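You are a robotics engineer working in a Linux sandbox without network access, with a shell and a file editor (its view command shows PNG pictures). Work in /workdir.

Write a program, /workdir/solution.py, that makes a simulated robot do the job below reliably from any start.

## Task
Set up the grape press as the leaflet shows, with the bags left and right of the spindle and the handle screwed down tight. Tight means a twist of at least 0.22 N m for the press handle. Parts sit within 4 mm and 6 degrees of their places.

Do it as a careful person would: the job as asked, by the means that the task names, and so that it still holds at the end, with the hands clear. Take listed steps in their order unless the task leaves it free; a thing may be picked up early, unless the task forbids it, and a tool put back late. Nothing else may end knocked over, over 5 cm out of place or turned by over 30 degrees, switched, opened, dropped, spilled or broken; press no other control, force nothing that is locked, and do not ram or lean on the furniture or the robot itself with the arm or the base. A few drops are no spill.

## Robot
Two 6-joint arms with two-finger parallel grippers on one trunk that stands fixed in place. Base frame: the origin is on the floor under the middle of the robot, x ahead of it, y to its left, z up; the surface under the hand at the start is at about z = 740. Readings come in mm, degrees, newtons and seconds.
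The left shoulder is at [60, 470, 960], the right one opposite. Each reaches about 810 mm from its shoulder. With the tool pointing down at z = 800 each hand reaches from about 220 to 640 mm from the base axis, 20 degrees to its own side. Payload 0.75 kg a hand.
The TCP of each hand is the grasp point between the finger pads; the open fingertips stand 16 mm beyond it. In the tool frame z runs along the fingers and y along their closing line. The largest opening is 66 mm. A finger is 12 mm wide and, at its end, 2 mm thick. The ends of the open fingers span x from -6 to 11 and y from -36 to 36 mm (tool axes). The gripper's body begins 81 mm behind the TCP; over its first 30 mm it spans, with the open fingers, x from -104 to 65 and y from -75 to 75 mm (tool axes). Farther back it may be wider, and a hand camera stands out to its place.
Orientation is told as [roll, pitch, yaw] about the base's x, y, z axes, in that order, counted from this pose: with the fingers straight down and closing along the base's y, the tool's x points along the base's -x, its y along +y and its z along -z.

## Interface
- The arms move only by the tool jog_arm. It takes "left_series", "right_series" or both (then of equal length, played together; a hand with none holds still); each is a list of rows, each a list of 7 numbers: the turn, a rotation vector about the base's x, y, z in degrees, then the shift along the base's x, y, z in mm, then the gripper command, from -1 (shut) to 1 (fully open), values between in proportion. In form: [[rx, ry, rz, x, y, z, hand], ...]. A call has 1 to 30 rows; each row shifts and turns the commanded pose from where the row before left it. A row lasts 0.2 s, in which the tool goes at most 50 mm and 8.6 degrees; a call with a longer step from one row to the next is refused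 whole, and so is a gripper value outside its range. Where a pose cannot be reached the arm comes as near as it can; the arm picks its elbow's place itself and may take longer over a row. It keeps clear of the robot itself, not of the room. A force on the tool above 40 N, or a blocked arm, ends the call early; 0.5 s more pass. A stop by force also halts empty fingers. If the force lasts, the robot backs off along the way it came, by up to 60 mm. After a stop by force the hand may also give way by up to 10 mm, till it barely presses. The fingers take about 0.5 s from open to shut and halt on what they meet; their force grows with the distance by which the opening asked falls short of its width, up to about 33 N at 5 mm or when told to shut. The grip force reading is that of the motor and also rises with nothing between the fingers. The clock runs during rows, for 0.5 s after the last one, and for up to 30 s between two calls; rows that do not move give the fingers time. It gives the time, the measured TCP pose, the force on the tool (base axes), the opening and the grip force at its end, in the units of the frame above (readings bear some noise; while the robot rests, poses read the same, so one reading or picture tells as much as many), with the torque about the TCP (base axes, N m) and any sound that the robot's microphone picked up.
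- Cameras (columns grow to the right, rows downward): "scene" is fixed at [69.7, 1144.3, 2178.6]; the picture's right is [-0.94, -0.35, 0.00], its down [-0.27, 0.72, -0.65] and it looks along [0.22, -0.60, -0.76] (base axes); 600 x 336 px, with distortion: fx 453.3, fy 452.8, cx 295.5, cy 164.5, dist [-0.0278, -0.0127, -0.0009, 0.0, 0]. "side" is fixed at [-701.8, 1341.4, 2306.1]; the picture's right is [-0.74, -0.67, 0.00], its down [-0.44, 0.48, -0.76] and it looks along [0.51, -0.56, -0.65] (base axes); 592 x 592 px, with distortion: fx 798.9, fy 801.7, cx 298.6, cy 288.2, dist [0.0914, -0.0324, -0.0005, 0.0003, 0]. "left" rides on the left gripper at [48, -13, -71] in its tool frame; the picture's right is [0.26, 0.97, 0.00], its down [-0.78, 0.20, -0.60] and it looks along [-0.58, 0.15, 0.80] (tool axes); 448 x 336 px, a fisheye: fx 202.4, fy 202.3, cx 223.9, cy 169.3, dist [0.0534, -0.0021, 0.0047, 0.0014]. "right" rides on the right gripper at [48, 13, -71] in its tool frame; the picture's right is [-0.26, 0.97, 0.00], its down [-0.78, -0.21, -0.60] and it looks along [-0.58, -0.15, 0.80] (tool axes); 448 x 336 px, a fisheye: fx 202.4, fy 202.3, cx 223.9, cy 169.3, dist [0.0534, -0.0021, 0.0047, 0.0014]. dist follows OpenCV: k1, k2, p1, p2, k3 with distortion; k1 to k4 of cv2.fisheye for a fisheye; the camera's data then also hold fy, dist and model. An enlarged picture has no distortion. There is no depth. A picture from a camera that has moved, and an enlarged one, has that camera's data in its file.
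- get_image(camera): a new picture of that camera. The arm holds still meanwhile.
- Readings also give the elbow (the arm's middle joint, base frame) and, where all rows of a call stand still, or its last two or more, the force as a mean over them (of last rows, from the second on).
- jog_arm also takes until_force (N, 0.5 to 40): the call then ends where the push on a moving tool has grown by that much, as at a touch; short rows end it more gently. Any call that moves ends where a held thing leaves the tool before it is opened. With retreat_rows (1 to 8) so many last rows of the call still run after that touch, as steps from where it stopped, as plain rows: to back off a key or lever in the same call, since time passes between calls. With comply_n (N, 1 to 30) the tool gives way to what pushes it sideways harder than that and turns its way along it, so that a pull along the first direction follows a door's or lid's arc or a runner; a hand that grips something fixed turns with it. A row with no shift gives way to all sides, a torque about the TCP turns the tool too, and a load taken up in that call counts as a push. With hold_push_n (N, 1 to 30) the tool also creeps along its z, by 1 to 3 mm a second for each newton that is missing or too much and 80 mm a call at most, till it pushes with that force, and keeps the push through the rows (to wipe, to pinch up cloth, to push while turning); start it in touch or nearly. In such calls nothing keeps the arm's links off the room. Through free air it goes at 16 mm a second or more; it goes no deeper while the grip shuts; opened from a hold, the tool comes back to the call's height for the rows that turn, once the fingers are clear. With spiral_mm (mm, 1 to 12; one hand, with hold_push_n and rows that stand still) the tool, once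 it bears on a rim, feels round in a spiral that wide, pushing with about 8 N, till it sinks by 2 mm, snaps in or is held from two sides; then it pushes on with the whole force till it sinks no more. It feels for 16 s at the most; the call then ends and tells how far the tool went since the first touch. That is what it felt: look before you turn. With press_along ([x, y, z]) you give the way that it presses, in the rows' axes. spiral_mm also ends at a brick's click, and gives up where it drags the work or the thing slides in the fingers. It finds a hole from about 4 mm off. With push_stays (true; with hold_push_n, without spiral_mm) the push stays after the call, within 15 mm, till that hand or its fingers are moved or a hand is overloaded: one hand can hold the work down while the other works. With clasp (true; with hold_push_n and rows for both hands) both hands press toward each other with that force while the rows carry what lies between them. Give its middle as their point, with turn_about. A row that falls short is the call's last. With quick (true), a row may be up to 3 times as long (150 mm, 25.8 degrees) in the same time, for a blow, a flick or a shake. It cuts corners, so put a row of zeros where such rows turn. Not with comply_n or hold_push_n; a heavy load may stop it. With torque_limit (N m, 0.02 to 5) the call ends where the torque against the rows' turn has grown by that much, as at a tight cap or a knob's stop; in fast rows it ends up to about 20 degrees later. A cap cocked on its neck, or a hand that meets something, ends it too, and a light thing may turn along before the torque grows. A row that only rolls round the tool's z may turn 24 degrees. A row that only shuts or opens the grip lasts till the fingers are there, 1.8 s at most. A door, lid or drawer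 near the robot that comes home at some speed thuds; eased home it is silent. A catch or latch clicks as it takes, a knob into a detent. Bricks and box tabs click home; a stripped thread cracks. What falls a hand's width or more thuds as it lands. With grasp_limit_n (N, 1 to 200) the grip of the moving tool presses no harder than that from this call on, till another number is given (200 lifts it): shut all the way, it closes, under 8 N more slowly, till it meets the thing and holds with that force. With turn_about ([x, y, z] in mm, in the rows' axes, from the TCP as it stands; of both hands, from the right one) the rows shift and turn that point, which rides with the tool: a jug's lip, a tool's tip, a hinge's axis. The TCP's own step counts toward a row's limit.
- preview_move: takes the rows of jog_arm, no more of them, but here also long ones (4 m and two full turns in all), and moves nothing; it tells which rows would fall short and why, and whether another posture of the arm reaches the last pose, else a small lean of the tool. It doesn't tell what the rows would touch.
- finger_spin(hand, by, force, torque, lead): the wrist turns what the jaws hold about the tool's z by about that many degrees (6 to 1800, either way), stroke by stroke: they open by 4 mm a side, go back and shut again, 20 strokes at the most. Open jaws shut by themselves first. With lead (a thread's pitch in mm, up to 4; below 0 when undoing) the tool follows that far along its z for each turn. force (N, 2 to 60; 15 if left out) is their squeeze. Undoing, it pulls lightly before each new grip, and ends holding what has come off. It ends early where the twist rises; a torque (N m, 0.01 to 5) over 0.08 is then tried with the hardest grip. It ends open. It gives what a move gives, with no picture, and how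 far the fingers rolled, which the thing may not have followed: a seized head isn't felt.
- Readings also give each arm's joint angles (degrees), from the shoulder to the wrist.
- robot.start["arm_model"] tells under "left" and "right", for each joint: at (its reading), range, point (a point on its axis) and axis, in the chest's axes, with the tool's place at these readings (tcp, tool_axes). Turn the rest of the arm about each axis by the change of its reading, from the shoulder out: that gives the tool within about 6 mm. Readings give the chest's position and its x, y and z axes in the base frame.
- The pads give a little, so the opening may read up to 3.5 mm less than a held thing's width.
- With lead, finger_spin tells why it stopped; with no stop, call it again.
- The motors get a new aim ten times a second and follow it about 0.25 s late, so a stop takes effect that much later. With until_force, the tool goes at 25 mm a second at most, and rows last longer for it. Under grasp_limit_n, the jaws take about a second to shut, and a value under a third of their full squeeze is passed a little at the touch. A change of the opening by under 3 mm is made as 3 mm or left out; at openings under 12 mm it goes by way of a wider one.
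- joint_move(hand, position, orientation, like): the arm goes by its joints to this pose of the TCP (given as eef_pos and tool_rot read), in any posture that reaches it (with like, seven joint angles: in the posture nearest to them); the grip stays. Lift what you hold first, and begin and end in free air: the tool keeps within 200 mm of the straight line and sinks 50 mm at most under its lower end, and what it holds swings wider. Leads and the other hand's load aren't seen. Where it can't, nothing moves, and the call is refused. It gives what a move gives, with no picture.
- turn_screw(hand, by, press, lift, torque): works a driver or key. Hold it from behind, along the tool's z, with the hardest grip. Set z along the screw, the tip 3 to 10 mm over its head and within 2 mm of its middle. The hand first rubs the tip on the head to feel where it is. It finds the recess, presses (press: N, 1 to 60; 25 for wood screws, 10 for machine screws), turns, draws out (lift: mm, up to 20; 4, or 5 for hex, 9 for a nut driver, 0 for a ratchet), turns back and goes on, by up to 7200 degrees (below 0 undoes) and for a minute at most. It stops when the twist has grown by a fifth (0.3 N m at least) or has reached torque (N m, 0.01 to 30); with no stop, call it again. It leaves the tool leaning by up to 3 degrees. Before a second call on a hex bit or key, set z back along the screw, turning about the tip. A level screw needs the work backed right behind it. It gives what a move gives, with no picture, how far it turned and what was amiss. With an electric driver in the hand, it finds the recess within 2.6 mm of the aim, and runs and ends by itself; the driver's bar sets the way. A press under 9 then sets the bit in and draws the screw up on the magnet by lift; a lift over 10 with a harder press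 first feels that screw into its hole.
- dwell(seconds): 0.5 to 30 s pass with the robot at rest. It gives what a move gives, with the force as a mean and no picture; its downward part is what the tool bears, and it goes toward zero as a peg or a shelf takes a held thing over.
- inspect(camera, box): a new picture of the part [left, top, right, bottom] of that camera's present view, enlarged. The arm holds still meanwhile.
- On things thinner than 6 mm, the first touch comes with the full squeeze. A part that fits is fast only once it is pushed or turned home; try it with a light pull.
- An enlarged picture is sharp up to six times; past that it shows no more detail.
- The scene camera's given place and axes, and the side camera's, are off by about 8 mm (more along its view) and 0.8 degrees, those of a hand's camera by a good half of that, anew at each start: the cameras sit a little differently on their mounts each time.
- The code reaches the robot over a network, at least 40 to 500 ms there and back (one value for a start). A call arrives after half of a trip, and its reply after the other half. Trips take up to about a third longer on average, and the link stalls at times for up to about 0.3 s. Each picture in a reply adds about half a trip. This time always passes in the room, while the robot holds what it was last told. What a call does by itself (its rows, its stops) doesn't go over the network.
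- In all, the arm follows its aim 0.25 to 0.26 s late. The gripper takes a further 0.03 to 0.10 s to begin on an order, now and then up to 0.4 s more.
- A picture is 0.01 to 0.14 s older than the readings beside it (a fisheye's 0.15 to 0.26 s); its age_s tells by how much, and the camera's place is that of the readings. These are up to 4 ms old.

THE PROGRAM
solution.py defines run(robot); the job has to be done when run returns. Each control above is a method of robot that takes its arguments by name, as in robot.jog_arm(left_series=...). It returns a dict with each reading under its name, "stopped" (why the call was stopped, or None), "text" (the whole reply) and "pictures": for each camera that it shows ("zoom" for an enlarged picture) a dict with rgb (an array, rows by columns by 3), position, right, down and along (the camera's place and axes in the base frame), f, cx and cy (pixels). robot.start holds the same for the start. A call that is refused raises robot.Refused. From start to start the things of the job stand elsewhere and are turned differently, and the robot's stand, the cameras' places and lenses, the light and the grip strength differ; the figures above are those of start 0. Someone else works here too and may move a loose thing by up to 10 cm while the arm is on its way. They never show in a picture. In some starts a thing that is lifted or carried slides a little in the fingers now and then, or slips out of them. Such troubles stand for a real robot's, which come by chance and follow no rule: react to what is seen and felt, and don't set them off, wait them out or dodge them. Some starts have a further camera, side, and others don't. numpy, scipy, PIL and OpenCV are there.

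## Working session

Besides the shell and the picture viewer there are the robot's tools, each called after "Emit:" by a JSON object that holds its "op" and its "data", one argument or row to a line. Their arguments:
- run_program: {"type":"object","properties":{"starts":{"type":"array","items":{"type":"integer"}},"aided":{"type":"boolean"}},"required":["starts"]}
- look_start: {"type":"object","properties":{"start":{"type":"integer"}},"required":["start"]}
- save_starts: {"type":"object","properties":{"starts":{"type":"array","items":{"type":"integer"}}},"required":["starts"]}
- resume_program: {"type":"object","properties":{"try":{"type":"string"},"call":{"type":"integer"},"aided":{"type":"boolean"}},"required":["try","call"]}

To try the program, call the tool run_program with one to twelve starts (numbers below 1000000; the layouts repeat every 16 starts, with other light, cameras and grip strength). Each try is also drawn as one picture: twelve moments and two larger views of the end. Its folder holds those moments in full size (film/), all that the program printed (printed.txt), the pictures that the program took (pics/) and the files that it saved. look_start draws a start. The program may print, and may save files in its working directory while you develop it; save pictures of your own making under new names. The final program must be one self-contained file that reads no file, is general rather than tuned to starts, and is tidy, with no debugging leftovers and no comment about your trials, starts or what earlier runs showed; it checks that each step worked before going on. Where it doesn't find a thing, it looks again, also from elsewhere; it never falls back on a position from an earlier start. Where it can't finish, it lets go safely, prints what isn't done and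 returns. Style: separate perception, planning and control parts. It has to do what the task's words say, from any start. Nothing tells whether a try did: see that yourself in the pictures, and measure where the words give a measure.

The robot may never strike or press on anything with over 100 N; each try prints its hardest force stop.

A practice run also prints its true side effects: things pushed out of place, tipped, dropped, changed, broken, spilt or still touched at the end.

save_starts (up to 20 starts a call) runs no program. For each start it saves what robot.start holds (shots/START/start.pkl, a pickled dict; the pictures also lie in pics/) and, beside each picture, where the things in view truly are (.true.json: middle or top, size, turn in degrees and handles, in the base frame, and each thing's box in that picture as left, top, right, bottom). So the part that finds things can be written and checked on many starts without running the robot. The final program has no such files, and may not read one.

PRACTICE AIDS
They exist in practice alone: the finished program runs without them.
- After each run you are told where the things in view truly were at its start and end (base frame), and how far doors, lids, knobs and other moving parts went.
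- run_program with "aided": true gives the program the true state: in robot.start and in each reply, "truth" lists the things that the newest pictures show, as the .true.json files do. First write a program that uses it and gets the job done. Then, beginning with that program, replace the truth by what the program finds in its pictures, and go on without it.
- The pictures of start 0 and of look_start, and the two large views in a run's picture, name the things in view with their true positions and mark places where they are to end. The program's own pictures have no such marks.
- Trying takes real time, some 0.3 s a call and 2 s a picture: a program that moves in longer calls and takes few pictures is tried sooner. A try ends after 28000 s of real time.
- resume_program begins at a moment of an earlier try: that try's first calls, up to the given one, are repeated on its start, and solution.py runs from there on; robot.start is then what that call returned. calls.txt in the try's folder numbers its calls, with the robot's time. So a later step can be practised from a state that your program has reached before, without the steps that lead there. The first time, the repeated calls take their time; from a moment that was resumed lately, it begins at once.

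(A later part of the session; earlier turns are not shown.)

```bash
cd /workdir; cat src/30_parts.py src/40_perception.py
```

```text
# ======================================================================================
# Models of the press and its parts
# ======================================================================================

TABLE_Z = 740.0
# Heights in the base's own frame, whose origin lies on the table under the spindle.
DISH_FLOOR, SOCKET_TOP, THREAD_START, SPINDLE_TIP = 40.0, 60.0, 208.5, 221.7
SOCKET_APOTHEM = 66.7
HOOP_DEPTH = 19.0  # how far the staves reach into the hoop
THREAD_PITCH, BAR_HEIGHT = 3.0, 18.0  # the latter over the handle's underside
RACK_FLOOR, RACK_TOP = 6.0, 24.0
RACK_SLOTS = [shift(x, y, RACK_FLOOR) for x in (-66, -22, 22, 66) for y in (-40, 40)]
PAD = np.array([1.5, 0.0, 11.0])  # where the fingertips bear, in the tool frame


class Grasp:
    """A way to hold a part: the tool's pose in the part's frame and the width between the pads."""

    def __init__(self, pose, width, cost=0.0):
        self.pose, self.width, self.cost = pose, width, cost


def pinch(pad, toward, tilt, roll, width, cost=0.0):
    """The grasp with the pads at a point and the fingers tilted from straight down toward an azimuth."""
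    pose = shift(*pad) @ turn(2, toward) @ turn(1, -tilt) @ TOOL_DOWN @ turn(2, roll) @ shift(*-PAD)
    return Grasp(pose, width, cost + 0.01 * tilt)


def pad_height(lowest, tilt):
    """Height of the pads when the fingertips' lowest corner is at the given height."""
    return lowest + 5 * np.cos(np.radians(tilt)) + 5.5 * np.sin(np.radians(tilt))


def leanings(most, step=5):
    return itertools.product(range(0, most + 1, step), (0, 180))


class Kind:
    """What is known about a sort of part; its origin is the middle of its underside."""

    def __init__(self, name, solids, edges=(), grasps=(), symmetry=1, most_drop=0.0, pick_gap=14.0, release_gap=8.0,
                 shell=None, roughness=0.25, leans=(0,)):
        self.name, self.solids, self.grasps, self.leans = name, solids, list(grasps), leans
        self.shell, self.roughness = shell or solids, roughness  # what the eye sees of it, and how closely
        self.edges = np.vstack([np.empty((0, 13)), *edges])
        self.symmetry, self.round = symmetry, symmetry > 8
        self.turns = turn(2, np.arange(symmetry) * 360.0 / symmetry)
        self.most_drop, self.pick_gap, self.release_gap = most_drop, pick_gap, release_gap
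        self.corners = np.vstack([solid.corners for solid in solids])
        self.height = self.corners[:, 2].max()
        self.middle = np.array([0, 0, self.height / 2])
        self.radius = np.linalg.norm(self.corners - self.middle, axis=1).max()

    def points(self):
        """Points that cover the part, and the opening of a ring."""
        points = np.vstack([solid.surface(12) for solid in ([Solid(self.corners)] if self.symmetry == 8 else self.solids)])
        return points[np.unique(np.floor(points / 10), axis=0, return_index=True)[1]]


def stave_kind():
    body = loft(rectangle(3.5, 19.5, 0), rectangle(5, 21, 1.5), rectangle(5, 21, 113.5), rectangle(3.5, 19.5, 115))
    grasps = []
    for tilt, roll in leanings(85):
        for depth in (17, 11):
            shallow = 0.06 * (17 - depth)
            grasps.append(pinch((0, -6 * np.sin(np.radians(tilt)), 115 - depth), 90, tilt, roll, 10, shallow))
            grasps.append(pinch((0, 0, 115 - depth), 0, tilt, roll, 42, shallow + 0.3))
        if tilt >= 70:
            grasps.append(pinch((-2, 0, 106), 0, tilt, roll, 42, 1.0))
    return Kind("stave", [body], [solid_edges(body, 2)], grasps, symmetry=2, most_drop=15)


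BAG_RADIUS, BAG_CENTRE = 54.0, -31.0


def segment(radius, chord, z, centre=BAG_CENTRE + 1.1):
    """Outline of a circle cut off at some distance from its centre."""
    half_angle = np.degrees(np.arccos(chord / radius))
    return polar(radius, np.linspace(-half_angle, half_angle, 25), z) + [centre, 0, 0]


def bag_kind():
    body = loft(*(segment(BAG_RADIUS, 8, z, BAG_CENTRE) for z in (0, 70)))
    cloth = loft(segment(48.7, 9.7, 0), segment(50.7, 7, 10), segment(52.5, 6.7, 25), segment(53, 6.6, 50),
                 segment(51.7, 6.8, 60), segment(45.7, 11, 69.5))
    edges = [solid_edges(cloth, 2, creases=False), cord_edges(segment(53.8, 6, 34.5), 0.9, 2.5)]
    grasps = []
    for (tilt, roll), sense, lowest, aside in itertools.product(leanings(65), (-1, 1), (48, 54, 59), (8, 14, 19)):
        thickness = np.sqrt(BAG_RADIUS ** 2 - aside ** 2) + BAG_CENTRE + 23
        grasps.append(pinch((thickness / 2 - 23, -sense * aside, pad_height(lowest, tilt)), 90 * sense, tilt, roll,
                            thickness, 0.03 * aside + 0.05 * (lowest - 48)))
    return Kind("bag", [body], edges, grasps, most_drop=14, pick_gap=18, release_gap=5, shell=[cloth], roughness=0.7,
                leans=tuple(range(-24, 25, 6)))


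def hoop_kind():
    walls = [loft(*(octagon(apothem, z)[[i - 1, i]] for apothem, z in ((76, 0), (73, 0), (76, 22), (62.8, 22), (62.8, 19))))
             for i in range(8)]
    edges = [solid_edges(loft(octagon(76, 0), octagon(76, 22)), 3), rim_edges(octagon(62.8, 22), 3)]
    grasps = [pinch((69.25, 0, pad_height(10, tilt)), 90 * sense, tilt, roll, 13.5)
              for (tilt, roll), sense in itertools.product(leanings(60), (-1, 1))]
    return Kind("hoop", walls, edges, grasps, symmetry=8, most_drop=16, pick_gap=18)


def round_kind(name, layers, mouth, lowest, most_drop):
    """A part turned about its bore, from (radius, bottom, top, bevel) layers; it is held by the top one."""
    solids = [disc(*layer) for layer in layers]
    radius, _, top, _ = layers[-1]
    edges = [solid_edges(solid, layers[0][0] / 18) for solid in solids]
    edges += [rim_edges(circle(mouth, top), 1.5), rim_edges(circle(7, top + 7 - mouth), 1.5)]
    grasps = [pinch((0, 0, pad_height(lowest, tilt)), 0, tilt, roll, 2 * radius) for tilt, roll in leanings(60)]
    return Kind(name, solids, edges, grasps, symmetry=24, most_drop=most_drop)


def handle_kind():
    along_x = shift(z=BAR_HEIGHT) @ turn(1, 90)
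    arms = [Solid(apply(along_x, np.vstack([circle(4.5, sense * end, 24) for end in (15, 58)]))) for sense in (-1, 1)]
    ball = np.vstack([circle(9.2 * np.cos(slope), 9.2 * np.sin(slope), 16) for slope in np.radians(range(-60, 61, 30))])
    solids = [disc(17, 0, 22, 0.8), *arms, *(Solid(ball + [sense * 64.2, 0, BAR_HEIGHT]) for sense in (-1, 1))]
    edges = [solid_edges(solid, 1.5, creases=solid is solids[0]) for solid in solids] + [rim_edges(circle(8, 22), 1.5)]
    grasps = [pinch((0, 0, pad_height(5, tilt)), toward, tilt, roll, 34, 0.01 * abs(toward))
              for tilt, roll in leanings(60) for toward in range(-50, 51, 10)]
    fingers = GRIPPER["left"].points(34)
    grasps = [grasp for grasp in grasps if min(solid.clearance(apply(grasp.pose, fingers)) for solid in solids[1:]) > 1.5]
    return Kind("handle", solids, edges, grasps, symmetry=2)


def base_kind():
    dish = loft(circle(101.2, 38, 90), circle(104.85, 56, 90))
    spindle = loft(circle(6, DISH_FLOOR, 24), circle(6, SPINDLE_TIP - 6, 24), circle(4, SPINDLE_TIP, 24))
    spout = loft(*(np.array([[-95, -27, z], [-95, 27, z], [-129, -14, z], [-129, 14, z]]) for z in (36, 56)))
    socket = np.vstack([rim_edges(rectangle(6.83 + wall, 22.7 + wall, SOCKET_TOP), 4) for wall in (-1.4, 1.4)])
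    sockets = [placed_edges(socket, turn(2, 45 * i) @ shift(x=SOCKET_APOTHEM)) for i in range(8)]
    rim = solid_edges(dish, 4, creases=False)
    rim = rim[(rim[:, 0] > -95) & (np.abs(rim[:, 5]) < 0.5)]
    collar = loft(octagon(75, DISH_FLOOR), octagon(75, SOCKET_TOP - 0.5))
    return Kind("base", [dish, collar, spout, spindle], [rim, solid_edges(spindle, 4, creases=False), *sockets])


def rack_kinds():
    plate = loft(rectangle(92, 80, 0), rectangle(92, 80, RACK_TOP))
    staves = [Solid(apply(slot, STAVE.corners)) for slot in RACK_SLOTS]
    full = Kind("rack of staves", [plate, *staves], [placed_edges(STAVE.edges, slot) for slot in RACK_SLOTS], symmetry=2)
    return Kind("rack", [plate], [solid_edges(plate, 4)], symmetry=2), full


STAVE, BAG, HOOP, HANDLE = stave_kind(), bag_kind(), hoop_kind(), handle_kind()
BOARD = round_kind("board", [(57, 0, 14, 1), (20, 14, 30, 1)], mouth=7.6, lowest=17, most_drop=30)
SPACER = round_kind("spacer", [(26, 0, 24, 0.8)], mouth=8.9, lowest=5, most_drop=20)
WASHER = round_kind("washer", [(21, 0, 9, 0.8)], mouth=8.8, lowest=1, most_drop=10)
BASE, (RACK, FULL_RACK) = base_kind(), rack_kinds()
LEAFLET = Kind("leaflet", [box((190, 450), (-290, 290), (0, 60)), box((210, 450), (-290, 290), (0, 330))])
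STAND = Kind("robot stand", [box((-100, 185), (-640, 640), (0, 105))])
UNSEEN = Kind("unseen things", [box((230, 900), (-800, 800), (0, 240)), box((690, 900), (-800, 800), (0, 330))])
MOVED = Kind("parts that someone may have moved", [box((-250, 300), (-680, 680), (0, 60))])
CLUTTER = Kind("unseen parts", [box((-250, 300), (-680, 680), (0, 125))])


class Place:
    """A pose at which to set a part down. From mouth above it on, a socket or the spindle leaves little room.

    On the way down to the mouth the part keeps aside, along its own x.
    """

    def __init__(self, kind, pose, mouth=0.0, aside=0.0, yaws=(0,)):
        self.kind, self.pose, self.mouth, self.yaws = kind, pose, mouth, np.array(yaws)
        self.poses, self.detour = pose @ turn(2, self.yaws), shift(*aside * pose[:3, 0])
        self.snug = mouth > 0 and not aside

    def miss(self, pose):
        """Distance and angle by which a pose of the part is off this place."""
        relative = inverse(self.pose) @ pose
        yaw = 0.0 if self.kind.round else np.abs(wrap(heading(relative[:3, 0]) - self.yaws, 360 / self.kind.symmetry)).min()
        return (np.linalg.norm(apply(relative, self.kind.middle) - self.kind.middle),
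                np.hypot(yaw, angle_between(relative[:3, 2], UP)))


def leaflet_places(base):
    """The places of the parts in the leaflet's order, far staves first; the handle's is where the thread begins."""
    depth = SOCKET_TOP - DISH_FLOOR
    places = [Place(BAG, base @ turn(2, yaw) @ shift(x=-BAG_CENTRE, z=DISH_FLOOR), depth, aside=20) for yaw in (90, -90)]
    places += [Place(STAVE, base @ turn(2, yaw) @ shift(x=SOCKET_APOTHEM, z=DISH_FLOOR), depth)
               for yaw in (0, -45, 45, -90, 90, -135, 135, 180)]
    places.append(Place(HOOP, base @ shift(z=DISH_FLOOR + STAVE.height - HOOP_DEPTH), HOOP_DEPTH))
    level = DISH_FLOOR + BAG.height
    for kind in (BOARD, SPACER, SPACER, WASHER):
        places.append(Place(kind, base @ shift(z=level), SPINDLE_TIP - level))
        level += kind.height
    return places + [Place(HANDLE, base @ shift(z=THREAD_START), SPINDLE_TIP - THREAD_START, yaws=range(0, 180, 15))]


class Thing:
    """A part as the robot believes it to lie."""

    def __init__(self, kind, pose):
        self.kind, self.pose = kind, pose
        self.in_place = self.lost = False

    def middle(self):
        return apply(self.pose, self.kind.middle)

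    def solids(self):
        return [(solid, self.pose) for solid in self.kind.solids]


# ======================================================================================
# Perception
# ======================================================================================

class View:
    """A picture, the pose of the camera that took it, and the solids known to be in its way."""

    def __init__(self, picture, pose, screens=()):
        self.picture, self.rgb, self.pose, self.screens = picture, picture["rgb"], pose, list(screens)
        self.focal = np.array([picture["f"], picture.get("fy", picture["f"])])
        self.centre = np.array([picture["cx"], picture["cy"]])
        self.fisheye = np.array(picture["dist"][:4]) if picture.get("model") == "fisheye" else None
        self.size = np.array(self.rgb.shape[1::-1])
        self.doubt = None  # how far the camera may be from its pose along each axis, where that matters

    @property
    def eye(self):
        return self.pose[:3, 3]

    def behind(self, screens):
        """The same view with more things known to be in its way."""
        return View(self.picture, self.pose, self.screens + screens)

    def bend(self, angle):
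        return angle * np.polyval(np.append(self.fisheye[::-1], 1), angle ** 2)

    def project(self, points):
        local = (points - self.eye) @ self.pose[:3, :3]
        if self.fisheye is None:
            scale = 1 / np.maximum(local[..., 2], 1e-3)
        else:
            radius = np.hypot(local[..., 0], local[..., 1]) + 1e-9
            scale = self.bend(np.minimum(np.arctan2(radius, local[..., 2]), 1.6)) / radius
        return local[..., :2] * scale[..., None] * self.focal + self.centre

    def rays(self, pixels):
        flat = (np.asarray(pixels, float) - self.centre) / self.focal
        radius = np.linalg.norm(flat, axis=-1, keepdims=True) + 1e-9
        table = np.linspace(0, 1.5, 300)
        angle = np.arctan(radius) if self.fisheye is None else np.interp(radius, self.bend(table), table)
        return np.concatenate([flat / radius * np.sin(angle), np.cos(angle)], -1) @ self.pose[:3, :3].T

    def on_level(self, pixels, z):
        rays = self.rays(pixels)
        return self.eye + rays * (z - self.eye[2]) / np.minimum(rays[..., 2:], -1e-3)

    def frames(self, pixels, border=3):
        inside = ((pixels >= border) & (pixels <= self.size - 1 - border)).all(-1)
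        return inside if self.fisheye is None else inside & (np.linalg.norm(pixels - self.centre, axis=-1) < 235)

    def smooth(self):
        return cv2.GaussianBlur(self.rgb.astype(np.float32), (0, 0), 0.8)

    def clear(self):
        """Mask of the pixels whose line of sight reaches the table."""
        pixels = np.dstack(np.meshgrid(*(np.arange(1.5, size, 4) for size in self.size)))
        behind = hidden(self.eye, self.on_level(pixels, TABLE_Z).reshape(-1, 3), self.screens, 2.0)
        mask = self.frames(pixels, 0) & ~behind.reshape(pixels.shape[:2])
        return cv2.resize(mask.astype(np.float32), tuple(map(int, self.size)))

    def tints(self):
        """Logarithms of red over green, blue over green, and green, each against the table's."""
        pixels = np.dstack(np.meshgrid(*(np.arange(0, size, 4) for size in self.size)))
        x, y, _ = np.moveaxis(self.on_level(pixels, TABLE_Z), -1, 0)
        table = (self.clear[::4, ::4] > 0.9) & (x > 320) & (x < 700) & (np.abs(y) < 550)
        colours = self.smooth[::4, ::4][table] if table.sum() > 50 else self.smooth.reshape(-1, 3)
        red, green, blue = np.moveaxis(np.log((self.smooth + 4) / (np.median(colours, 0) + 4)), -1, 0)
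        return np.dstack([red - green, blue - green, green])

    def edge_maps(self):
        """Edge strength and direction (as a vector of doubled angle), ever more blurred."""
        gx, gy = (contrast(cv2.Sobel(self.smooth, -1, *order) / 4, self.smooth) for order in ((1, 0), (0, 1)))
        field = np.dstack([(gx * gx - gy * gy).sum(2), 2 * (gx * gy).sum(2)])
        energy = (gx * gx + gy * gy).sum(2)
        floor = 0.04 ** 2 + 4 * np.median(energy) + 0.7 * cv2.GaussianBlur(energy, (0, 0), 1.5)
        field /= (energy + floor)[..., None]
        return {blur: cv2.GaussianBlur(field, (0, 0), blur) for blur in (1, 2, 4, 8)}


def contrast(change, colour):
    """A colour change relative to the brightness, with changes of hue counted double."""
    tone = unit(colour + 10)
    lighter = np.sum(change * tone, -1, keepdims=True) * tone
    return (2 * change - lighter) / (np.linalg.norm(colour, axis=-1, keepdims=True) + 40)


def sample(image, pixels):
    grid = pixels.reshape(len(pixels), -1, 2).astype(np.float32)
    values = cv2.remap(image, grid, None, cv2.INTER_LINEAR, borderMode=cv2.BORDER_REPLICATE)
    return values.reshape(pixels.shape[:-1] + image.shape[2:])


def hidden(eye, points, screens, grow):
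    result = np.zeros(len(points), bool)
    for solid, pose in screens:
        back = inverse(pose)
        result |= solid.blocks(apply(back, eye), apply(back, points), grow)
    return result


def facing_edges(kind, pose, eye):
    """The edges of a part that show from the eye if nothing else is in the way."""
    edges = placed_edges(kind.edges, pose)
    front = np.einsum("nfk,nk->nf", edges[:, 6:12].reshape(-1, 2, 3), eye - edges[:, :3]) > 0
    edges = edges[(front[:, 0] != front[:, 1]) | (front.all(1) & (edges[:, 12] > 0))]
    return edges[~hidden(eye, edges[:, :3], [(solid, pose) for solid in kind.shell], -0.3)]


NUDGE = 0.01  # of the prior spread, for derivatives


class Trace:
    """A part's visible edges in one view, and how they move there with each of the nudges."""

    def __init__(self, view, kind, pose, nudges, most=500):
        edges = facing_edges(kind, pose, view.eye)
        edges = edges[view.frames(view.project(edges[:, :3]))]
        edges = edges[~hidden(view.eye, edges[:, :3], view.screens, 2.0)]
        edges = edges[::max(1, len(edges) // most)]
        self.view, self.points = view, edges[:, :3]
        self.pixels = view.project(self.points)
        self.tangents = unit(view.project(self.points + 0.1 * edges[:, 3:6]) - self.pixels)
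        self.normals = self.tangents[:, ::-1] * [-1, 1]
        self.motion = (view.project(apply(nudges, self.points)) - self.pixels) / NUDGE
        self.across = np.einsum("knc,nc->nk", self.motion, self.normals)
        self.slack = max(1.0, kind.roughness * view.focal[0] / np.linalg.norm(apply(pose, kind.middle) - view.eye))  # pixels

    def support(self, guesses, blur, stride):
        """How well the picture's edges agree with each guess."""
        pixels = self.pixels[::stride] + np.tensordot(guesses, self.motion[:, ::stride], 1)
        nx, ny = self.normals[::stride].T
        field = sample(self.view.edge_maps[blur], pixels)
        return field[..., 0] @ (nx * nx - ny * ny) + field[..., 1] @ (2 * nx * ny)

    def nearest_edges(self, reach):
        """For each point the offset across it to the best edge nearby, and that edge's strength."""
        steps = np.arange(-reach - 1, reach + 1.1, 0.5)
        grid = (self.pixels[:, None, None] + self.normals[:, None, None] * steps[:, None, None]
                + self.tangents[:, None, None] * np.arange(-3, 3.1, 1.5)[:, None])
        colours = sample(self.view.smooth, grid).mean(2)
        strength = np.linalg.norm(contrast(colours[:, 2:] - colours[:, :-2], colours.mean(1, keepdims=True)), axis=-1)
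        before, peak, after = strength[:, :-2], strength[:, 1:-1], strength[:, 2:]
        steps = steps[2:-2]
        merit = np.where((peak >= before) & (peak >= after), np.sqrt(peak) / (1 + (steps / reach) ** 2), 0)
        best = np.arange(len(merit)), merit.argmax(1)
        fine = 0.25 * (before[best] - after[best]) / np.minimum(before[best] - 2 * peak[best] + after[best], -1e-9)
        return steps[best[1]] + np.clip(fine, -0.5, 0.5), peak[best] * (merit[best] > 0)


class Fit:
    """A measured pose, the share and number of edge points found where it puts them, and its doubt."""

    def __init__(self, pose, share=0.0, count=0, doubt=np.full(6, np.inf)):
        self.pose, self.share, self.count, self.doubt = pose, share, count, doubt


def search_pose(traces, rng, swarm=1200):
    """The best-supported guess, in units of the spread, by a swarm that closes in on it."""
    across = np.vstack([trace.across for trace in traces])
    stiffness, size = across.T @ across / len(across), across.shape[1]
    stride = max(1, len(across) // 200)
    guesses = rng.normal(size=(swarm, size)) * rng.choice([0.5, 1.2], (swarm, 1))
    blurs = [blur for blur in (8, 4, 4, 2, 2, 1, 1) if blur <= max(2, np.sqrt(np.trace(stiffness)) / 2)]
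    for blur in blurs:
        support = sum(trace.support(guesses, blur, stride) for trace in traces)
        merit = support / max(support.max(), 1e-6) - 0.012 * (guesses ** 2).sum(1)
        elite = guesses[np.argsort(-merit)[:swarm // 20]]
        scatter = np.linalg.cholesky(np.linalg.inv(4 * np.eye(size) + 3 * stiffness / blur ** 2))
        guesses = np.vstack([elite, np.repeat(elite, 19, 0) + rng.normal(size=(19 * len(elite), size)) @ scatter.T])
    return guesses[0]


def fit_pose(kind, pose, views, spread, frame=None, seed=0):
    """Match a part's edges to the views. Spread: the prior turns and shifts in the frame's axes."""
    frame = pose @ shift(*kind.middle) if frame is None else frame
    spread, doubted = np.array(spread, float), [view for view in views if view.doubt is not None]
    x = np.zeros(6 + 3 * len(doubted))

    def seen_from(view, x):
        """The part's pose as one view has it: each doubted view has a shift of its own."""
        moved = frame @ screw(x[:6] * spread) @ inverse(frame) @ pose
        return shift(*x[6:].reshape(-1, 3)[doubted.index(view)] * view.doubt) @ moved if view in doubted else moved

    def trace_in(view):
        now = seen_from(view, x)
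        return Trace(view, kind, now, np.array([seen_from(view, x + step) for step in NUDGE * np.eye(len(x))]) @ inverse(now))

    for reach in (None, 3, 2, 1.5):
        traces = [trace for trace in map(trace_in, views) if len(trace.points) >= 12]
        if not traces:
            return Fit(pose)
        if reach is None:
            x = search_pose(traces, np.random.default_rng(seed))
            continue
        offsets, strengths = map(np.concatenate, zip(*(trace.nearest_edges(reach * trace.slack) for trace in traces)))
        slack = np.concatenate([np.full(len(trace.points), trace.slack) for trace in traces])
        offsets, across = offsets / slack, np.vstack([trace.across for trace in traces]) / slack[:, None]
        trust, step = strengths ** 2 / (strengths ** 2 + 0.025 ** 2), np.zeros(len(x))
        for _ in range(4):
            weights = trust / (1 + ((offsets - across @ step) / (reach / 3)) ** 2) / 1.5 ** 2
            information = across.T @ (across * weights[:, None]) + np.eye(len(x))
            step = np.linalg.solve(information, across.T @ (weights * offsets) - x)
        x = x + step
    good = (np.abs(offsets - across @ step) < 1.0) & (strengths > 0.015)
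    return Fit(seen_from(None, x), good.mean(), good.sum(), np.sqrt(np.diag(np.linalg.inv(information)))[:6] * spread)


def best_fit(kind, pose, views, spread, frame=None, widenings=(1, 2, 4)):
    """Fit with ever wider priors until most of the edges are found."""
    fits = []
    for seed, widening in enumerate(widenings):
        fits.append(fit_pose(kind, pose, views, widening * np.array(spread), frame, seed))
        if fits[-1].share > 0.78:
            break
    return max(fits, key=lambda fit: fit.share - 0.03 * fits.index(fit))
```

```bash
cd /workdir; cat src/45_detection.py src/50_planning.py
```

```text
def find_base(view):
    """Rough place of the base's middle: the big red disc. None if the view shows none."""
    rgb = view.smooth + 6
    red = (rgb[..., 0] > 1.8 * rgb[..., 1]) & (rgb[..., 0] > 1.6 * rgb[..., 2]) & (rgb[..., 2] > 0.62 * rgb[..., 1])
    x, y = np.mgrid[250:800:4, -450:450:4]
    places = np.dstack([x, y, np.full(x.shape, TABLE_Z + 50)])
    radius = 4 * np.hypot(*np.mgrid[-32:33, -32:33])
    template = (radius < 104) - 0.5 * ((radius >= 112) & (radius < 128))
    match = cv2.filter2D(sample(red.astype(np.float32), view.project(places)), -1, template / (radius < 104).sum(),
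                         borderType=cv2.BORDER_CONSTANT)
    return places.reshape(-1, 3)[match.argmax()] if match.max() > 0.4 else None


class Look:
    """A part's tint (see View.tints), how much that varies, and two heights between which it is a prism."""

    def __init__(self, tint, spread, levels):
        self.tint, self.spread, self.levels = np.float32(tint), np.float32(spread), levels

    def likeness(self, view):
        return np.clip(2 - np.linalg.norm((view.tints - self.tint) / self.spread, axis=-1), 0, 1)


LOOKS = {FULL_RACK: Look((0.22, -0.40, -0.4), (0.14, 0.22, 1.2), (4, 20)),
         STAVE: Look((0.30, -0.50, -0.5), (0.11, 0.18, 1.2), (35, 105)),
         BAG: Look((0.34, 0.27, -0.7), (0.18, 0.16, 1.2), (10, 62)),
         HOOP: Look((0.0, 0.0, -1.1), (0.12, 0.12, 0.42), (17, 21)),
         BOARD: Look((0.24, -0.38, 0.0), (0.10, 0.13, 1.0), (3, 11)),
         SPACER: Look((0.30, -0.23, -0.5), (0.10, 0.11, 1.0), (4, 21)),
         WASHER: Look((0.13, -0.66, 0.1), (0.14, 0.22, 1.2), (3, 8)),
         HANDLE: Look((0.68, -0.05, -0.7), (0.28, 0.15, 1.2), (16, 20))}
PLAN_CELL = 3.0


def plan_of(look, views, cells):
    """For each cell of the table, how much the column over it has this look; 0.3 where none sees it."""
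    total, weight = np.full(cells.shape[:2], 0.003), np.full(cells.shape[:2], 0.01)
    for view in views:
        pixels = [view.project(cells + level * UP) for level in look.levels]
        seen = np.min([sample(view.clear, p) * view.frames(p) for p in pixels], 0) > 0.9
        likeness = look.likeness(view)
        total += seen * np.min([sample(likeness, p) for p in pixels], 0)
        weight += seen
    return (total / weight).astype(np.float32)


def footprint_template(kind, pose):
    """Weights that reward a plan for filling the part's footprint and for leaving its surround empty."""
    half = int((kind.radius + 18) / PLAN_CELL)
    mask = np.zeros((2 * half + 1,) * 2, np.uint8)
    for solid in kind.solids:
        corners = apply(pose, solid.corners)[:, 1::-1] / PLAN_CELL + half
        cv2.fillConvexPoly(mask, cv2.convexHull(np.round(16 * corners).astype(np.int32)), 1, shift=4)
    surround = cv2.dilate(mask, cv2.getStructuringElement(cv2.MORPH_ELLIPSE, (9, 9))) - mask
    return (mask / mask.sum() - 0.7 * (surround / surround.sum())).astype(np.float32)


def spot(kind, views, low, high, count=1):
    """Up to count parts of a kind that stand on the table within a rectangle, as fits, best first."""
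    x, y = np.mgrid[low[0]:high[0]:PLAN_CELL, low[1]:high[1]:PLAN_CELL]
    cells = np.dstack([x, y, np.full(x.shape, TABLE_Z)])
    plan = plan_of(LOOKS[kind], views, cells)
    turns = turn(2, np.arange(0, 360 / kind.symmetry, 15 if kind.round else 7.5))
    scores = np.array([cv2.filter2D(plan, -1, footprint_template(kind, pose), borderType=cv2.BORDER_CONSTANT)
                       for pose in turns])
    found = []
    while len(found) < count and scores.max() > 0.3:
        which, i, j = np.unravel_index(scores.argmax(), scores.shape)
        fit = fit_pose(kind, shift(*cells[i, j]) @ turns[which], views, [0.01, 0.01, 6, 4, 4, 0.01])
        fit.score = scores.max()  # DEV
        scores[:, np.hypot(x - x[i, j], y - y[i, j]) < max(45, 0.9 * kind.radius)] = 0
        if fit.share > 0.3:
            found.append(fit)
    return found


class Sighting:
    """The base as one hand's camera saw it at known joint readings."""

    def __init__(self, hand, readings, view, fit):
        self.hand, self.readings = hand, readings
        self.seen = inverse(view.pose) @ fit.pose @ shift(z=SOCKET_TOP)
        self.doubt = np.hypot(fit.doubt, [0.07] * 3 + [0.4] * 3)


def calibrate(models, base, sightings):
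    """The arm models and the base's pose that explain the sightings best."""
    def unpack(x):
        fitted = {hand: ArmModel(hand, models[hand].nominal_mount, x[18 * i:18 * i + 18] * ArmModel.SPREAD)
                  for i, hand in enumerate(HANDS)}
        return fitted, shift(x[36], x[37], TABLE_Z) @ turn(2, x[38])

    def residuals(x):
        fitted, pose = unpack(x)
        rows = []
        for hand, model in fitted.items():
            own = [sighting for sighting in sightings if sighting.hand == hand]
            if own:
                cameras = model.camera(model.true_joints(np.array([sighting.readings for sighting in own])))
                miss = inverse(pose @ shift(z=SOCKET_TOP)) @ cameras @ np.array([sighting.seen for sighting in own])
                rows.append(np.c_[rotation_vector(miss), miss[:, :3, 3]] / [sighting.doubt for sighting in own])
        return np.r_[np.vstack(rows).ravel(), x[:36], x[38] / 3]

    x = np.r_[np.concatenate([models[hand].errors / ArmModel.SPREAD for hand in HANDS]), base[:2, 3], heading(base[:, 0])]
    x = robust_fit(residuals, x, 6 * len(sightings), scale=30, iterations=2)
    x = robust_fit(residuals, x, 6 * len(sightings), scale=3, iterations=2)
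    return unpack(x)


# ======================================================================================
# Planning
# ======================================================================================

class Relief:
    """Height map of the things on the table, widened by a safety margin."""
    CELL, ORIGIN, SIZE = 1.5, np.array([100.0, -900.0]), (640, 1200)

    def __init__(self, things):
        self.heights = np.full(self.SIZE, TABLE_Z, np.float32)
        bodies = [apply(pose, solid.corners) for thing in things for solid, pose in thing.solids()]
        for corners in sorted(bodies, key=lambda corners: corners[:, 2].max()):
            cells = (corners[:, :2] - self.ORIGIN)[:, ::-1] / self.CELL
            outline = cv2.convexHull(np.round(16 * cells).astype(np.int32))
            cv2.fillConvexPoly(self.heights, outline, float(corners[:, 2].max()), shift=4)
        self.widened = {0: self.heights}

    def depth(self, points, margin):
        """How far the deepest point of each set lies under the surface (negative: above it)."""
        cells = int(round(margin / self.CELL))
        if cells not in self.widened:
            disc = cv2.getStructuringElement(cv2.MORPH_ELLIPSE, (2 * cells + 1,) * 2)
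            self.widened[cells] = cv2.dilate(self.heights, disc)
        index = np.clip((points[..., :2] - self.ORIGIN) / self.CELL + 0.5, 0, np.subtract(self.SIZE, 1)).astype(int)
        return (self.widened[cells][index[..., 0], index[..., 1]] - points[..., 2]).max(-1)


class Space:
    """Where one arm, with what it holds, can go among the things and beside the other arm."""

    def __init__(self, model, things, other_balls, opening, load=None):
        self.model, self.hand, self.other_balls = model, model.hand, other_balls
        self.relief, self.rng = Relief(things), np.random.default_rng(0)
        shape = GRIPPER[self.hand]
        self.points, self.load_balls = shape.points(opening)[shape.sparse], np.empty((0, 4))
        if load:
            self.points = np.vstack([self.points, apply(load.pose, load.kind.points)])
            self.load_balls = np.append(load.middle(), load.kind.radius)[None]

    def apart(self, joints):
        """Gap to the other arm."""
        centres, radii = arm_balls(self.hand, joints, self.load_balls)
        other_centres, other_radii = self.other_balls
        gaps = np.linalg.norm(centres[..., None, :] - other_centres, axis=-1) - radii[:, None] - other_radii
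        return gaps.min((-1, -2))

    def free(self, joints, margin):
        frames = arm_frames(self.hand, joints)
        return ((self.relief.depth(apply(frames[-1], self.points), margin) < -margin)
                & (self.relief.depth(apply(frames[2], FOREARM_POINTS), margin) < -margin)
                & (self.apart(joints) > margin))

    def connects(self, start, goal, margin):
        steps = int(np.abs(goal - start).max() * 12 / margin) + 2
        return all(self.free(np.linspace(start, goal, count), margin).all() for count in (6, steps))

    def climb(self, joints, margin):
        """Postures straight up from the given one until the hand is in free air, or None."""
        pose, rungs = tool_pose(self.hand, joints), [joints]
        least_room = min(-5, self.model.room(joints) - 3)
        for height in np.arange(10, 330, 10):
            if self.free(rungs[-1], margin):
                return rungs
            rungs.append(solve_joints(self.hand, shift(z=height) @ pose, min(JOINT_LOW[2], joints[2])))
            if self.model.room(rungs[-1]) < least_room or np.abs(rungs[-1] - rungs[-2]).max() > 25:
                break
            if self.apart(rungs[-1]) < min(10, self.apart(joints) - 3):
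                break
        return None

    def cross(self, start, goal, margin):
        """Corner postures of a short free path between two free postures, or None."""
        if self.connects(start, goal, margin):
            return [start, goal]
        weights = np.array([3, 3, 2.5, 1, 1, 0.6])
        for corners, scatter in ((1, 18), (1, 40), (2, 25), (2, 45)):
            along = np.sort(self.rng.uniform(0, 1, (400, corners, 1)), axis=1)
            vias = start + along * (goal - start) + self.rng.normal(size=(400, corners, 6)) * scatter / weights ** 0.5
            vias = np.clip(vias, JOINT_LOW + 5, JOINT_HIGH - 5)
            paths = [[start, *via, goal] for via in vias[self.free(vias, margin + 10).all(1)]]
            paths.sort(key=lambda path: np.linalg.norm(np.diff(path, axis=0) * weights, axis=1).sum())
            for path in paths[:60]:
                if all(self.connects(a, b, margin) for a, b in zip(path, path[1:])):
                    return path
        return None

    def route(self, start, goal):
        """The way up, the way across and the way down, as lists of postures; None if there is none."""
        for margin in (24, 12):
            up, down = self.climb(start, margin), self.climb(goal, margin)
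            across = up and down and self.cross(up[-1], down[-1], margin)
            if across:
                return up, across, down[::-1]
        return None


def look_postures(model, target, distances, elevations=range(15, 90, 10)):
    """Postures whose camera has the target in the part of its picture that the fingers leave free."""
    sight = unit(np.array([-0.24, -CAMERA_ON_TOOL[model.hand][1] / 200, 1.0]))
    to_tool = screw(np.r_[np.degrees(np.cross(sight, UP)), 0, 0, 0]) @ shift(*-CAMERA_ON_TOOL[model.hand])
    azimuth, elevation, roll = (grid.ravel() for grid in np.meshgrid(range(0, 360, 12), elevations, range(0, 360, 20)))
    aims = shift(*target) @ turn(2, azimuth) @ turn(1, -90 - elevation) @ turn(2, roll)
    joints = solve_joints(model.hand, np.vstack([aims @ shift(z=-distance) @ to_tool for distance in distances]))
    return joints[model.room(joints) > 7]


def spread_postures(postures, count):
    """So many of the postures, as unlike each other as can be, in an order that keeps the way short."""
    scaled = postures / np.maximum(postures.std(0), 1)
    chosen = [int(np.argmin(np.linalg.norm(scaled - scaled.mean(0), axis=1)))]
    while len(chosen) < count:
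        chosen.append(int(np.linalg.norm(scaled[:, None] - scaled[chosen], axis=2).min(1).argmax()))
    tour = [chosen.pop(0)]
    while chosen:
        tour.append(chosen.pop(int(np.abs(postures[chosen] - postures[tour[-1]]).max(1).argmin())))
    return postures[tour]


class Option:
    """One hand with one grasp at one pose of a part; drop is how far above it the hand has to let go."""

    def __init__(self, hand, grasp, part_pose, cost, drop):
        self.hand, self.grasp, self.part_pose, self.cost, self.drop = hand, grasp, part_pose, cost, drop

    def tool(self):
        return self.part_pose @ self.grasp.pose


def posture_cost(model, joints):
    """Grows toward the ends of the joints' ranges, most toward the stretched elbow."""
    stretch = np.maximum(0, 1 - (joints[..., 2] - JOINT_LOW[2]) / 35)
    return np.maximum(0, 1 - model.room(joints) / 20) ** 2 + stretch ** 2


def hand_options(model, grasps, poses, relief, gaps, most_drop, lift):
    """For each grasp the best of the part's poses at which this hand can use it, or None.

    The fingers need room between two gaps. The hand has to go straight up by lift, and roughly up from there.
    """
    hand, poses = model.hand, np.array(poses)
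    tools = poses[None] @ np.array([grasp.pose for grasp in grasps])[:, None]
    joints, highest, lifted, raised = (solve_joints(hand, shift(z=z) @ tools, least) for z, least in (
        (0, 0), (most_drop, 0), (lift, 0), (max(120, lift + 40), JOINT_LOW[2])))
    room, most_room = model.room(joints), model.room(highest)
    usable = (np.maximum(room, most_room) >= 0) & (model.room(lifted) >= 0) & (model.room(raised) >= -3)
    usable &= np.abs(raised - joints).max(-1) < 75
    least_drops = most_drop * np.clip(-room / np.maximum(most_room - room, 1e-6), 0, 1)
    postures = np.maximum(posture_cost(model, joints), posture_cost(model, lifted))
    postures += 0.15 * angle_between(poses[:, :3, 2], UP)
    result = []
    for index, grasp in enumerate(grasps):
        best, points = None, GRIPPER[hand].swept(*np.minimum(np.add(grasp.width, gaps), MAX_OPENING))
        for which in sorted(np.flatnonzero(usable[index]), key=postures[index].__getitem__):
            cost = grasp.cost + postures[index, which]
            if best and cost >= best.cost:
                break
            placed = apply(tools[index, which], points)
            drop = max(least_drops[index, which], relief.depth(placed, 1.5) + 0.5)
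            if drop > most_drop:
                continue
            if relief.depth(apply(arm_frames(hand, joints[index, which])[2], FOREARM_POINTS), 15) > -10:
                continue
            crowding = sum(np.clip(relief.depth(placed[points[:, 2] < -10], margin) + margin - drop, 0, 12)
                           for margin in (3, 6))
            cost += 0.08 * drop + 0.05 * crowding
            if not best or cost < best.cost:
                best = Option(hand, grasp, poses[which], cost, drop)
        result.append(best)
    return result


class Situation:
    """The arms' models and the things that stand round a part."""

    def __init__(self, models, kind, others):
        self.models, self.kind, self.others = models, kind, others
        self.relief = Relief(others)

    def alike(self, poses):
        return [pose @ twist for pose in poses for twist in self.kind.turns]

    def picks(self, pose, leans=(0,)):
        """Options to take the part up; one that is taken askew is tipped by the grip."""
        pivot = shift(z=self.kind.height - 15)
        poses = self.alike([pose @ pivot @ turn(1, lean) @ inverse(pivot) for lean in leans])
        relief, gaps = Relief(self.others + [Thing(self.kind, pose)]), [self.kind.pick_gap] * 2
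        return [option for model in self.models.values()
                for option in hand_options(model, self.kind.grasps, poses, relief, gaps, 0, 35)]

    def drop_offs(self, place, grasps=None, hands=HANDS):
        """Options to set the part down."""
        kind = self.kind
        lift = max(self.relief.depth(apply(place.detour @ place.pose, kind.points), 4), place.mouth) + 10
        most_drop, gaps = kind.most_drop if place.mouth else 3, (-2, kind.release_gap)
        return [option for hand in hands for option in hand_options(
            self.models[hand], grasps or kind.grasps, self.alike(place.poses), self.relief, gaps, most_drop, lift)]


class Carry:
    """One hand takes a thing up with one option and sets it down at a place with another."""

    def __init__(self, thing, place, pick, drop_off):
        self.thing, self.place, self.pick, self.drop_off = thing, place, pick, drop_off
        self.cost = pick.cost + drop_off.cost


def carries(thing, place, picks, drop_offs):
    return [Carry(thing, place, pick, drop_off) for pick, drop_off in zip(picks, drop_offs) if pick and drop_off]


def cheapest(choices):
    return min(choices, key=lambda choice: choice.cost, default=None)


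def table_rests(kind, base, things, count=14):
    """Free places on the table, well spread, those near the robot's middle first."""
    relief, yaws = Relief(things), turn(2, np.arange(0, 360 / kind.symmetry, 30))
    spots = [shift(x, y, TABLE_Z) for x in base[0, 3] + np.arange(kind.radius - 240, 150, 20) for y in range(-520, 521, 20)]
    spots.sort(key=lambda spot: np.hypot(spot[0, 3] - 250, spot[1, 3]))
    chosen, rests = [], []
    for spot in spots:
        if len(chosen) < count and all(np.linalg.norm(spot - other) > 55 for other in chosen):
            free = relief.depth(apply(spot @ yaws, kind.points), 15) < 1
            if free.mean() > 0.3:
                chosen.append(spot)
                rests += [Place(kind, spot @ yaw) for yaw in yaws[free]]
    return rests


def plan_carry(models, things, candidates, place, rests):
    """The next carry that gets one of the candidates to the place, by way of a rest if that is safer."""
    kind, now = place.kind, Situation(models, place.kind, things)
    without = {thing: Situation(models, kind, [other for other in things if other is not thing]) for thing in candidates}
    for leans in dict.fromkeys([(0,), kind.leans]):
        picks = {thing: without[thing].picks(thing.pose, leans) for thing in candidates}
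        best = cheapest(carry for thing in candidates
                        for carry in carries(thing, place, picks[thing], without[thing].drop_offs(place)))
        least, drop_offs = best.cost if best else np.inf, now.drop_offs(place)
        for rest in rests() if least > 2.2 and any(map(any, picks.values())) else ():
            second = cheapest(carries(None, place, now.picks(rest.pose), drop_offs))
            if second and second.cost + 1 < least:
                down = now.drop_offs(rest)
                first = cheapest(carry for thing in candidates for carry in carries(thing, rest, picks[thing], down))
                if first and first.cost + second.cost + 1 < least:
                    best, least = first, first.cost + second.cost + 1
        if best:
            return best
    return None


def plan_drop_off(arm, things, places):
    """The best of the places for what an arm holds, as it holds it, and how to set it down there; or None."""
    now = Situation({arm.hand: arm.model}, arm.load.kind, things)
    grasp = Grasp(inverse(arm.load.pose), arm.opening + 2)
    choices = [(place, *now.drop_offs(place, [grasp], [arm.hand])) for place in places]
    return min((choice for choice in choices if choice[1]), key=lambda choice: choice[1].cost, default=None)


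def plan_twist(models, handle, others):
    """A grasp on the handle's hub and the angle by which it can be turned clockwise."""
    relief, choices = Relief(others), []
    for model, twist, angle in itertools.product(models.values(), HANDLE.turns, (12, 30, 50, 70)):
        stages = [hand_options(model, HANDLE.grasps, [handle.pose @ twist @ turn(2, -share * angle)], relief,
                               (0, HANDLE.pick_gap), 0, 25) for share in (0, 0.5, 1)]
        choices += [(max(option.cost for option in options) + 40 / angle, options[0], angle)
                    for options in zip(*stages) if all(options)]
    return min(choices, key=lambda choice: choice[0], default=(0, None, 0))[1:]


class Crank:
    """Half turns of the handle, with one of its bars between the fingers of the nearer hand.

    A sweep is that bar's clockwise angle round the spindle, counted from the direction of the shoulder.
    """
    RADIUS, FIRST, LAST = 46.0, -105.0, 100.0
    FORK, OPENING = np.array([1.5, 0.0, 3.0]), 25.0  # where the bar lies in the tool frame, and the gap for it

    def __init__(self, models, base):
        self.axis = base[:3, 3]
        self.hand = min(HANDS, key=lambda hand: np.linalg.norm(SHOULDER[hand] - self.axis))
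        self.near = heading(SHOULDER[self.hand] - self.axis)
        for self.tilt in range(10, 50, 2):
            poses = [self.tool(sweep, self.axis[2] + SPINDLE_TIP, back) for sweep in (self.FIRST, self.LAST) for back in (0, 45)]
            if models[self.hand].room(solve_joints(self.hand, np.array(poses))).min() > 12:
                break

    def tool(self, sweep, level, back=0.0):
        """The tool's pose at a sweep when the handle's underside is at a level, drawn back along the fingers."""
        bar = polar(1.0, self.near - sweep)
        along = polar(-np.sin(np.radians(self.tilt)), self.near, -np.cos(np.radians(self.tilt)))
        closing = unit(np.cross(along, bar))
        pose = shift(*self.axis[:2] + self.RADIUS * bar[:2], level + BAR_HEIGHT)
        pose[:3, :3] = np.c_[np.cross(closing, along), closing, along]
        return pose @ shift(*-self.FORK) @ shift(z=-back)

    def sweep(self, tool):
        return wrap(self.near - heading(apply(tool, self.FORK) - self.axis))

    def handle_sweep(self, handle):
        """The sweep of the bar that is to be pushed next."""
        return (self.near - heading(handle[:3, 0]) - self.FIRST) % 180 + self.FIRST

    def onward(self, sweep):
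        return polar(1.0, self.near - sweep - 90)


class MouthSearch:
    """Where a mouth is likely to be, given the spots at which a part has landed on its rim."""

    def __init__(self):
        self.spots = np.dstack(np.mgrid[-4:4.1:0.25, -4:4.1:0.25])
        radius = np.linalg.norm(self.spots, axis=-1)
        self.belief = np.exp(-0.5 * (radius / 0.7) ** 2) + 0.04 * np.exp(-0.5 * (radius / 2) ** 2)

    def missed_at(self, spot):
        self.belief *= 1 - 0.75 / (1 + (np.abs(self.spots - spot).max(-1) / 0.9) ** 4)

    def best_spot(self):
        return self.spots.reshape(-1, 2)[cv2.GaussianBlur(self.belief, (0, 0), 3).argmax()]
```

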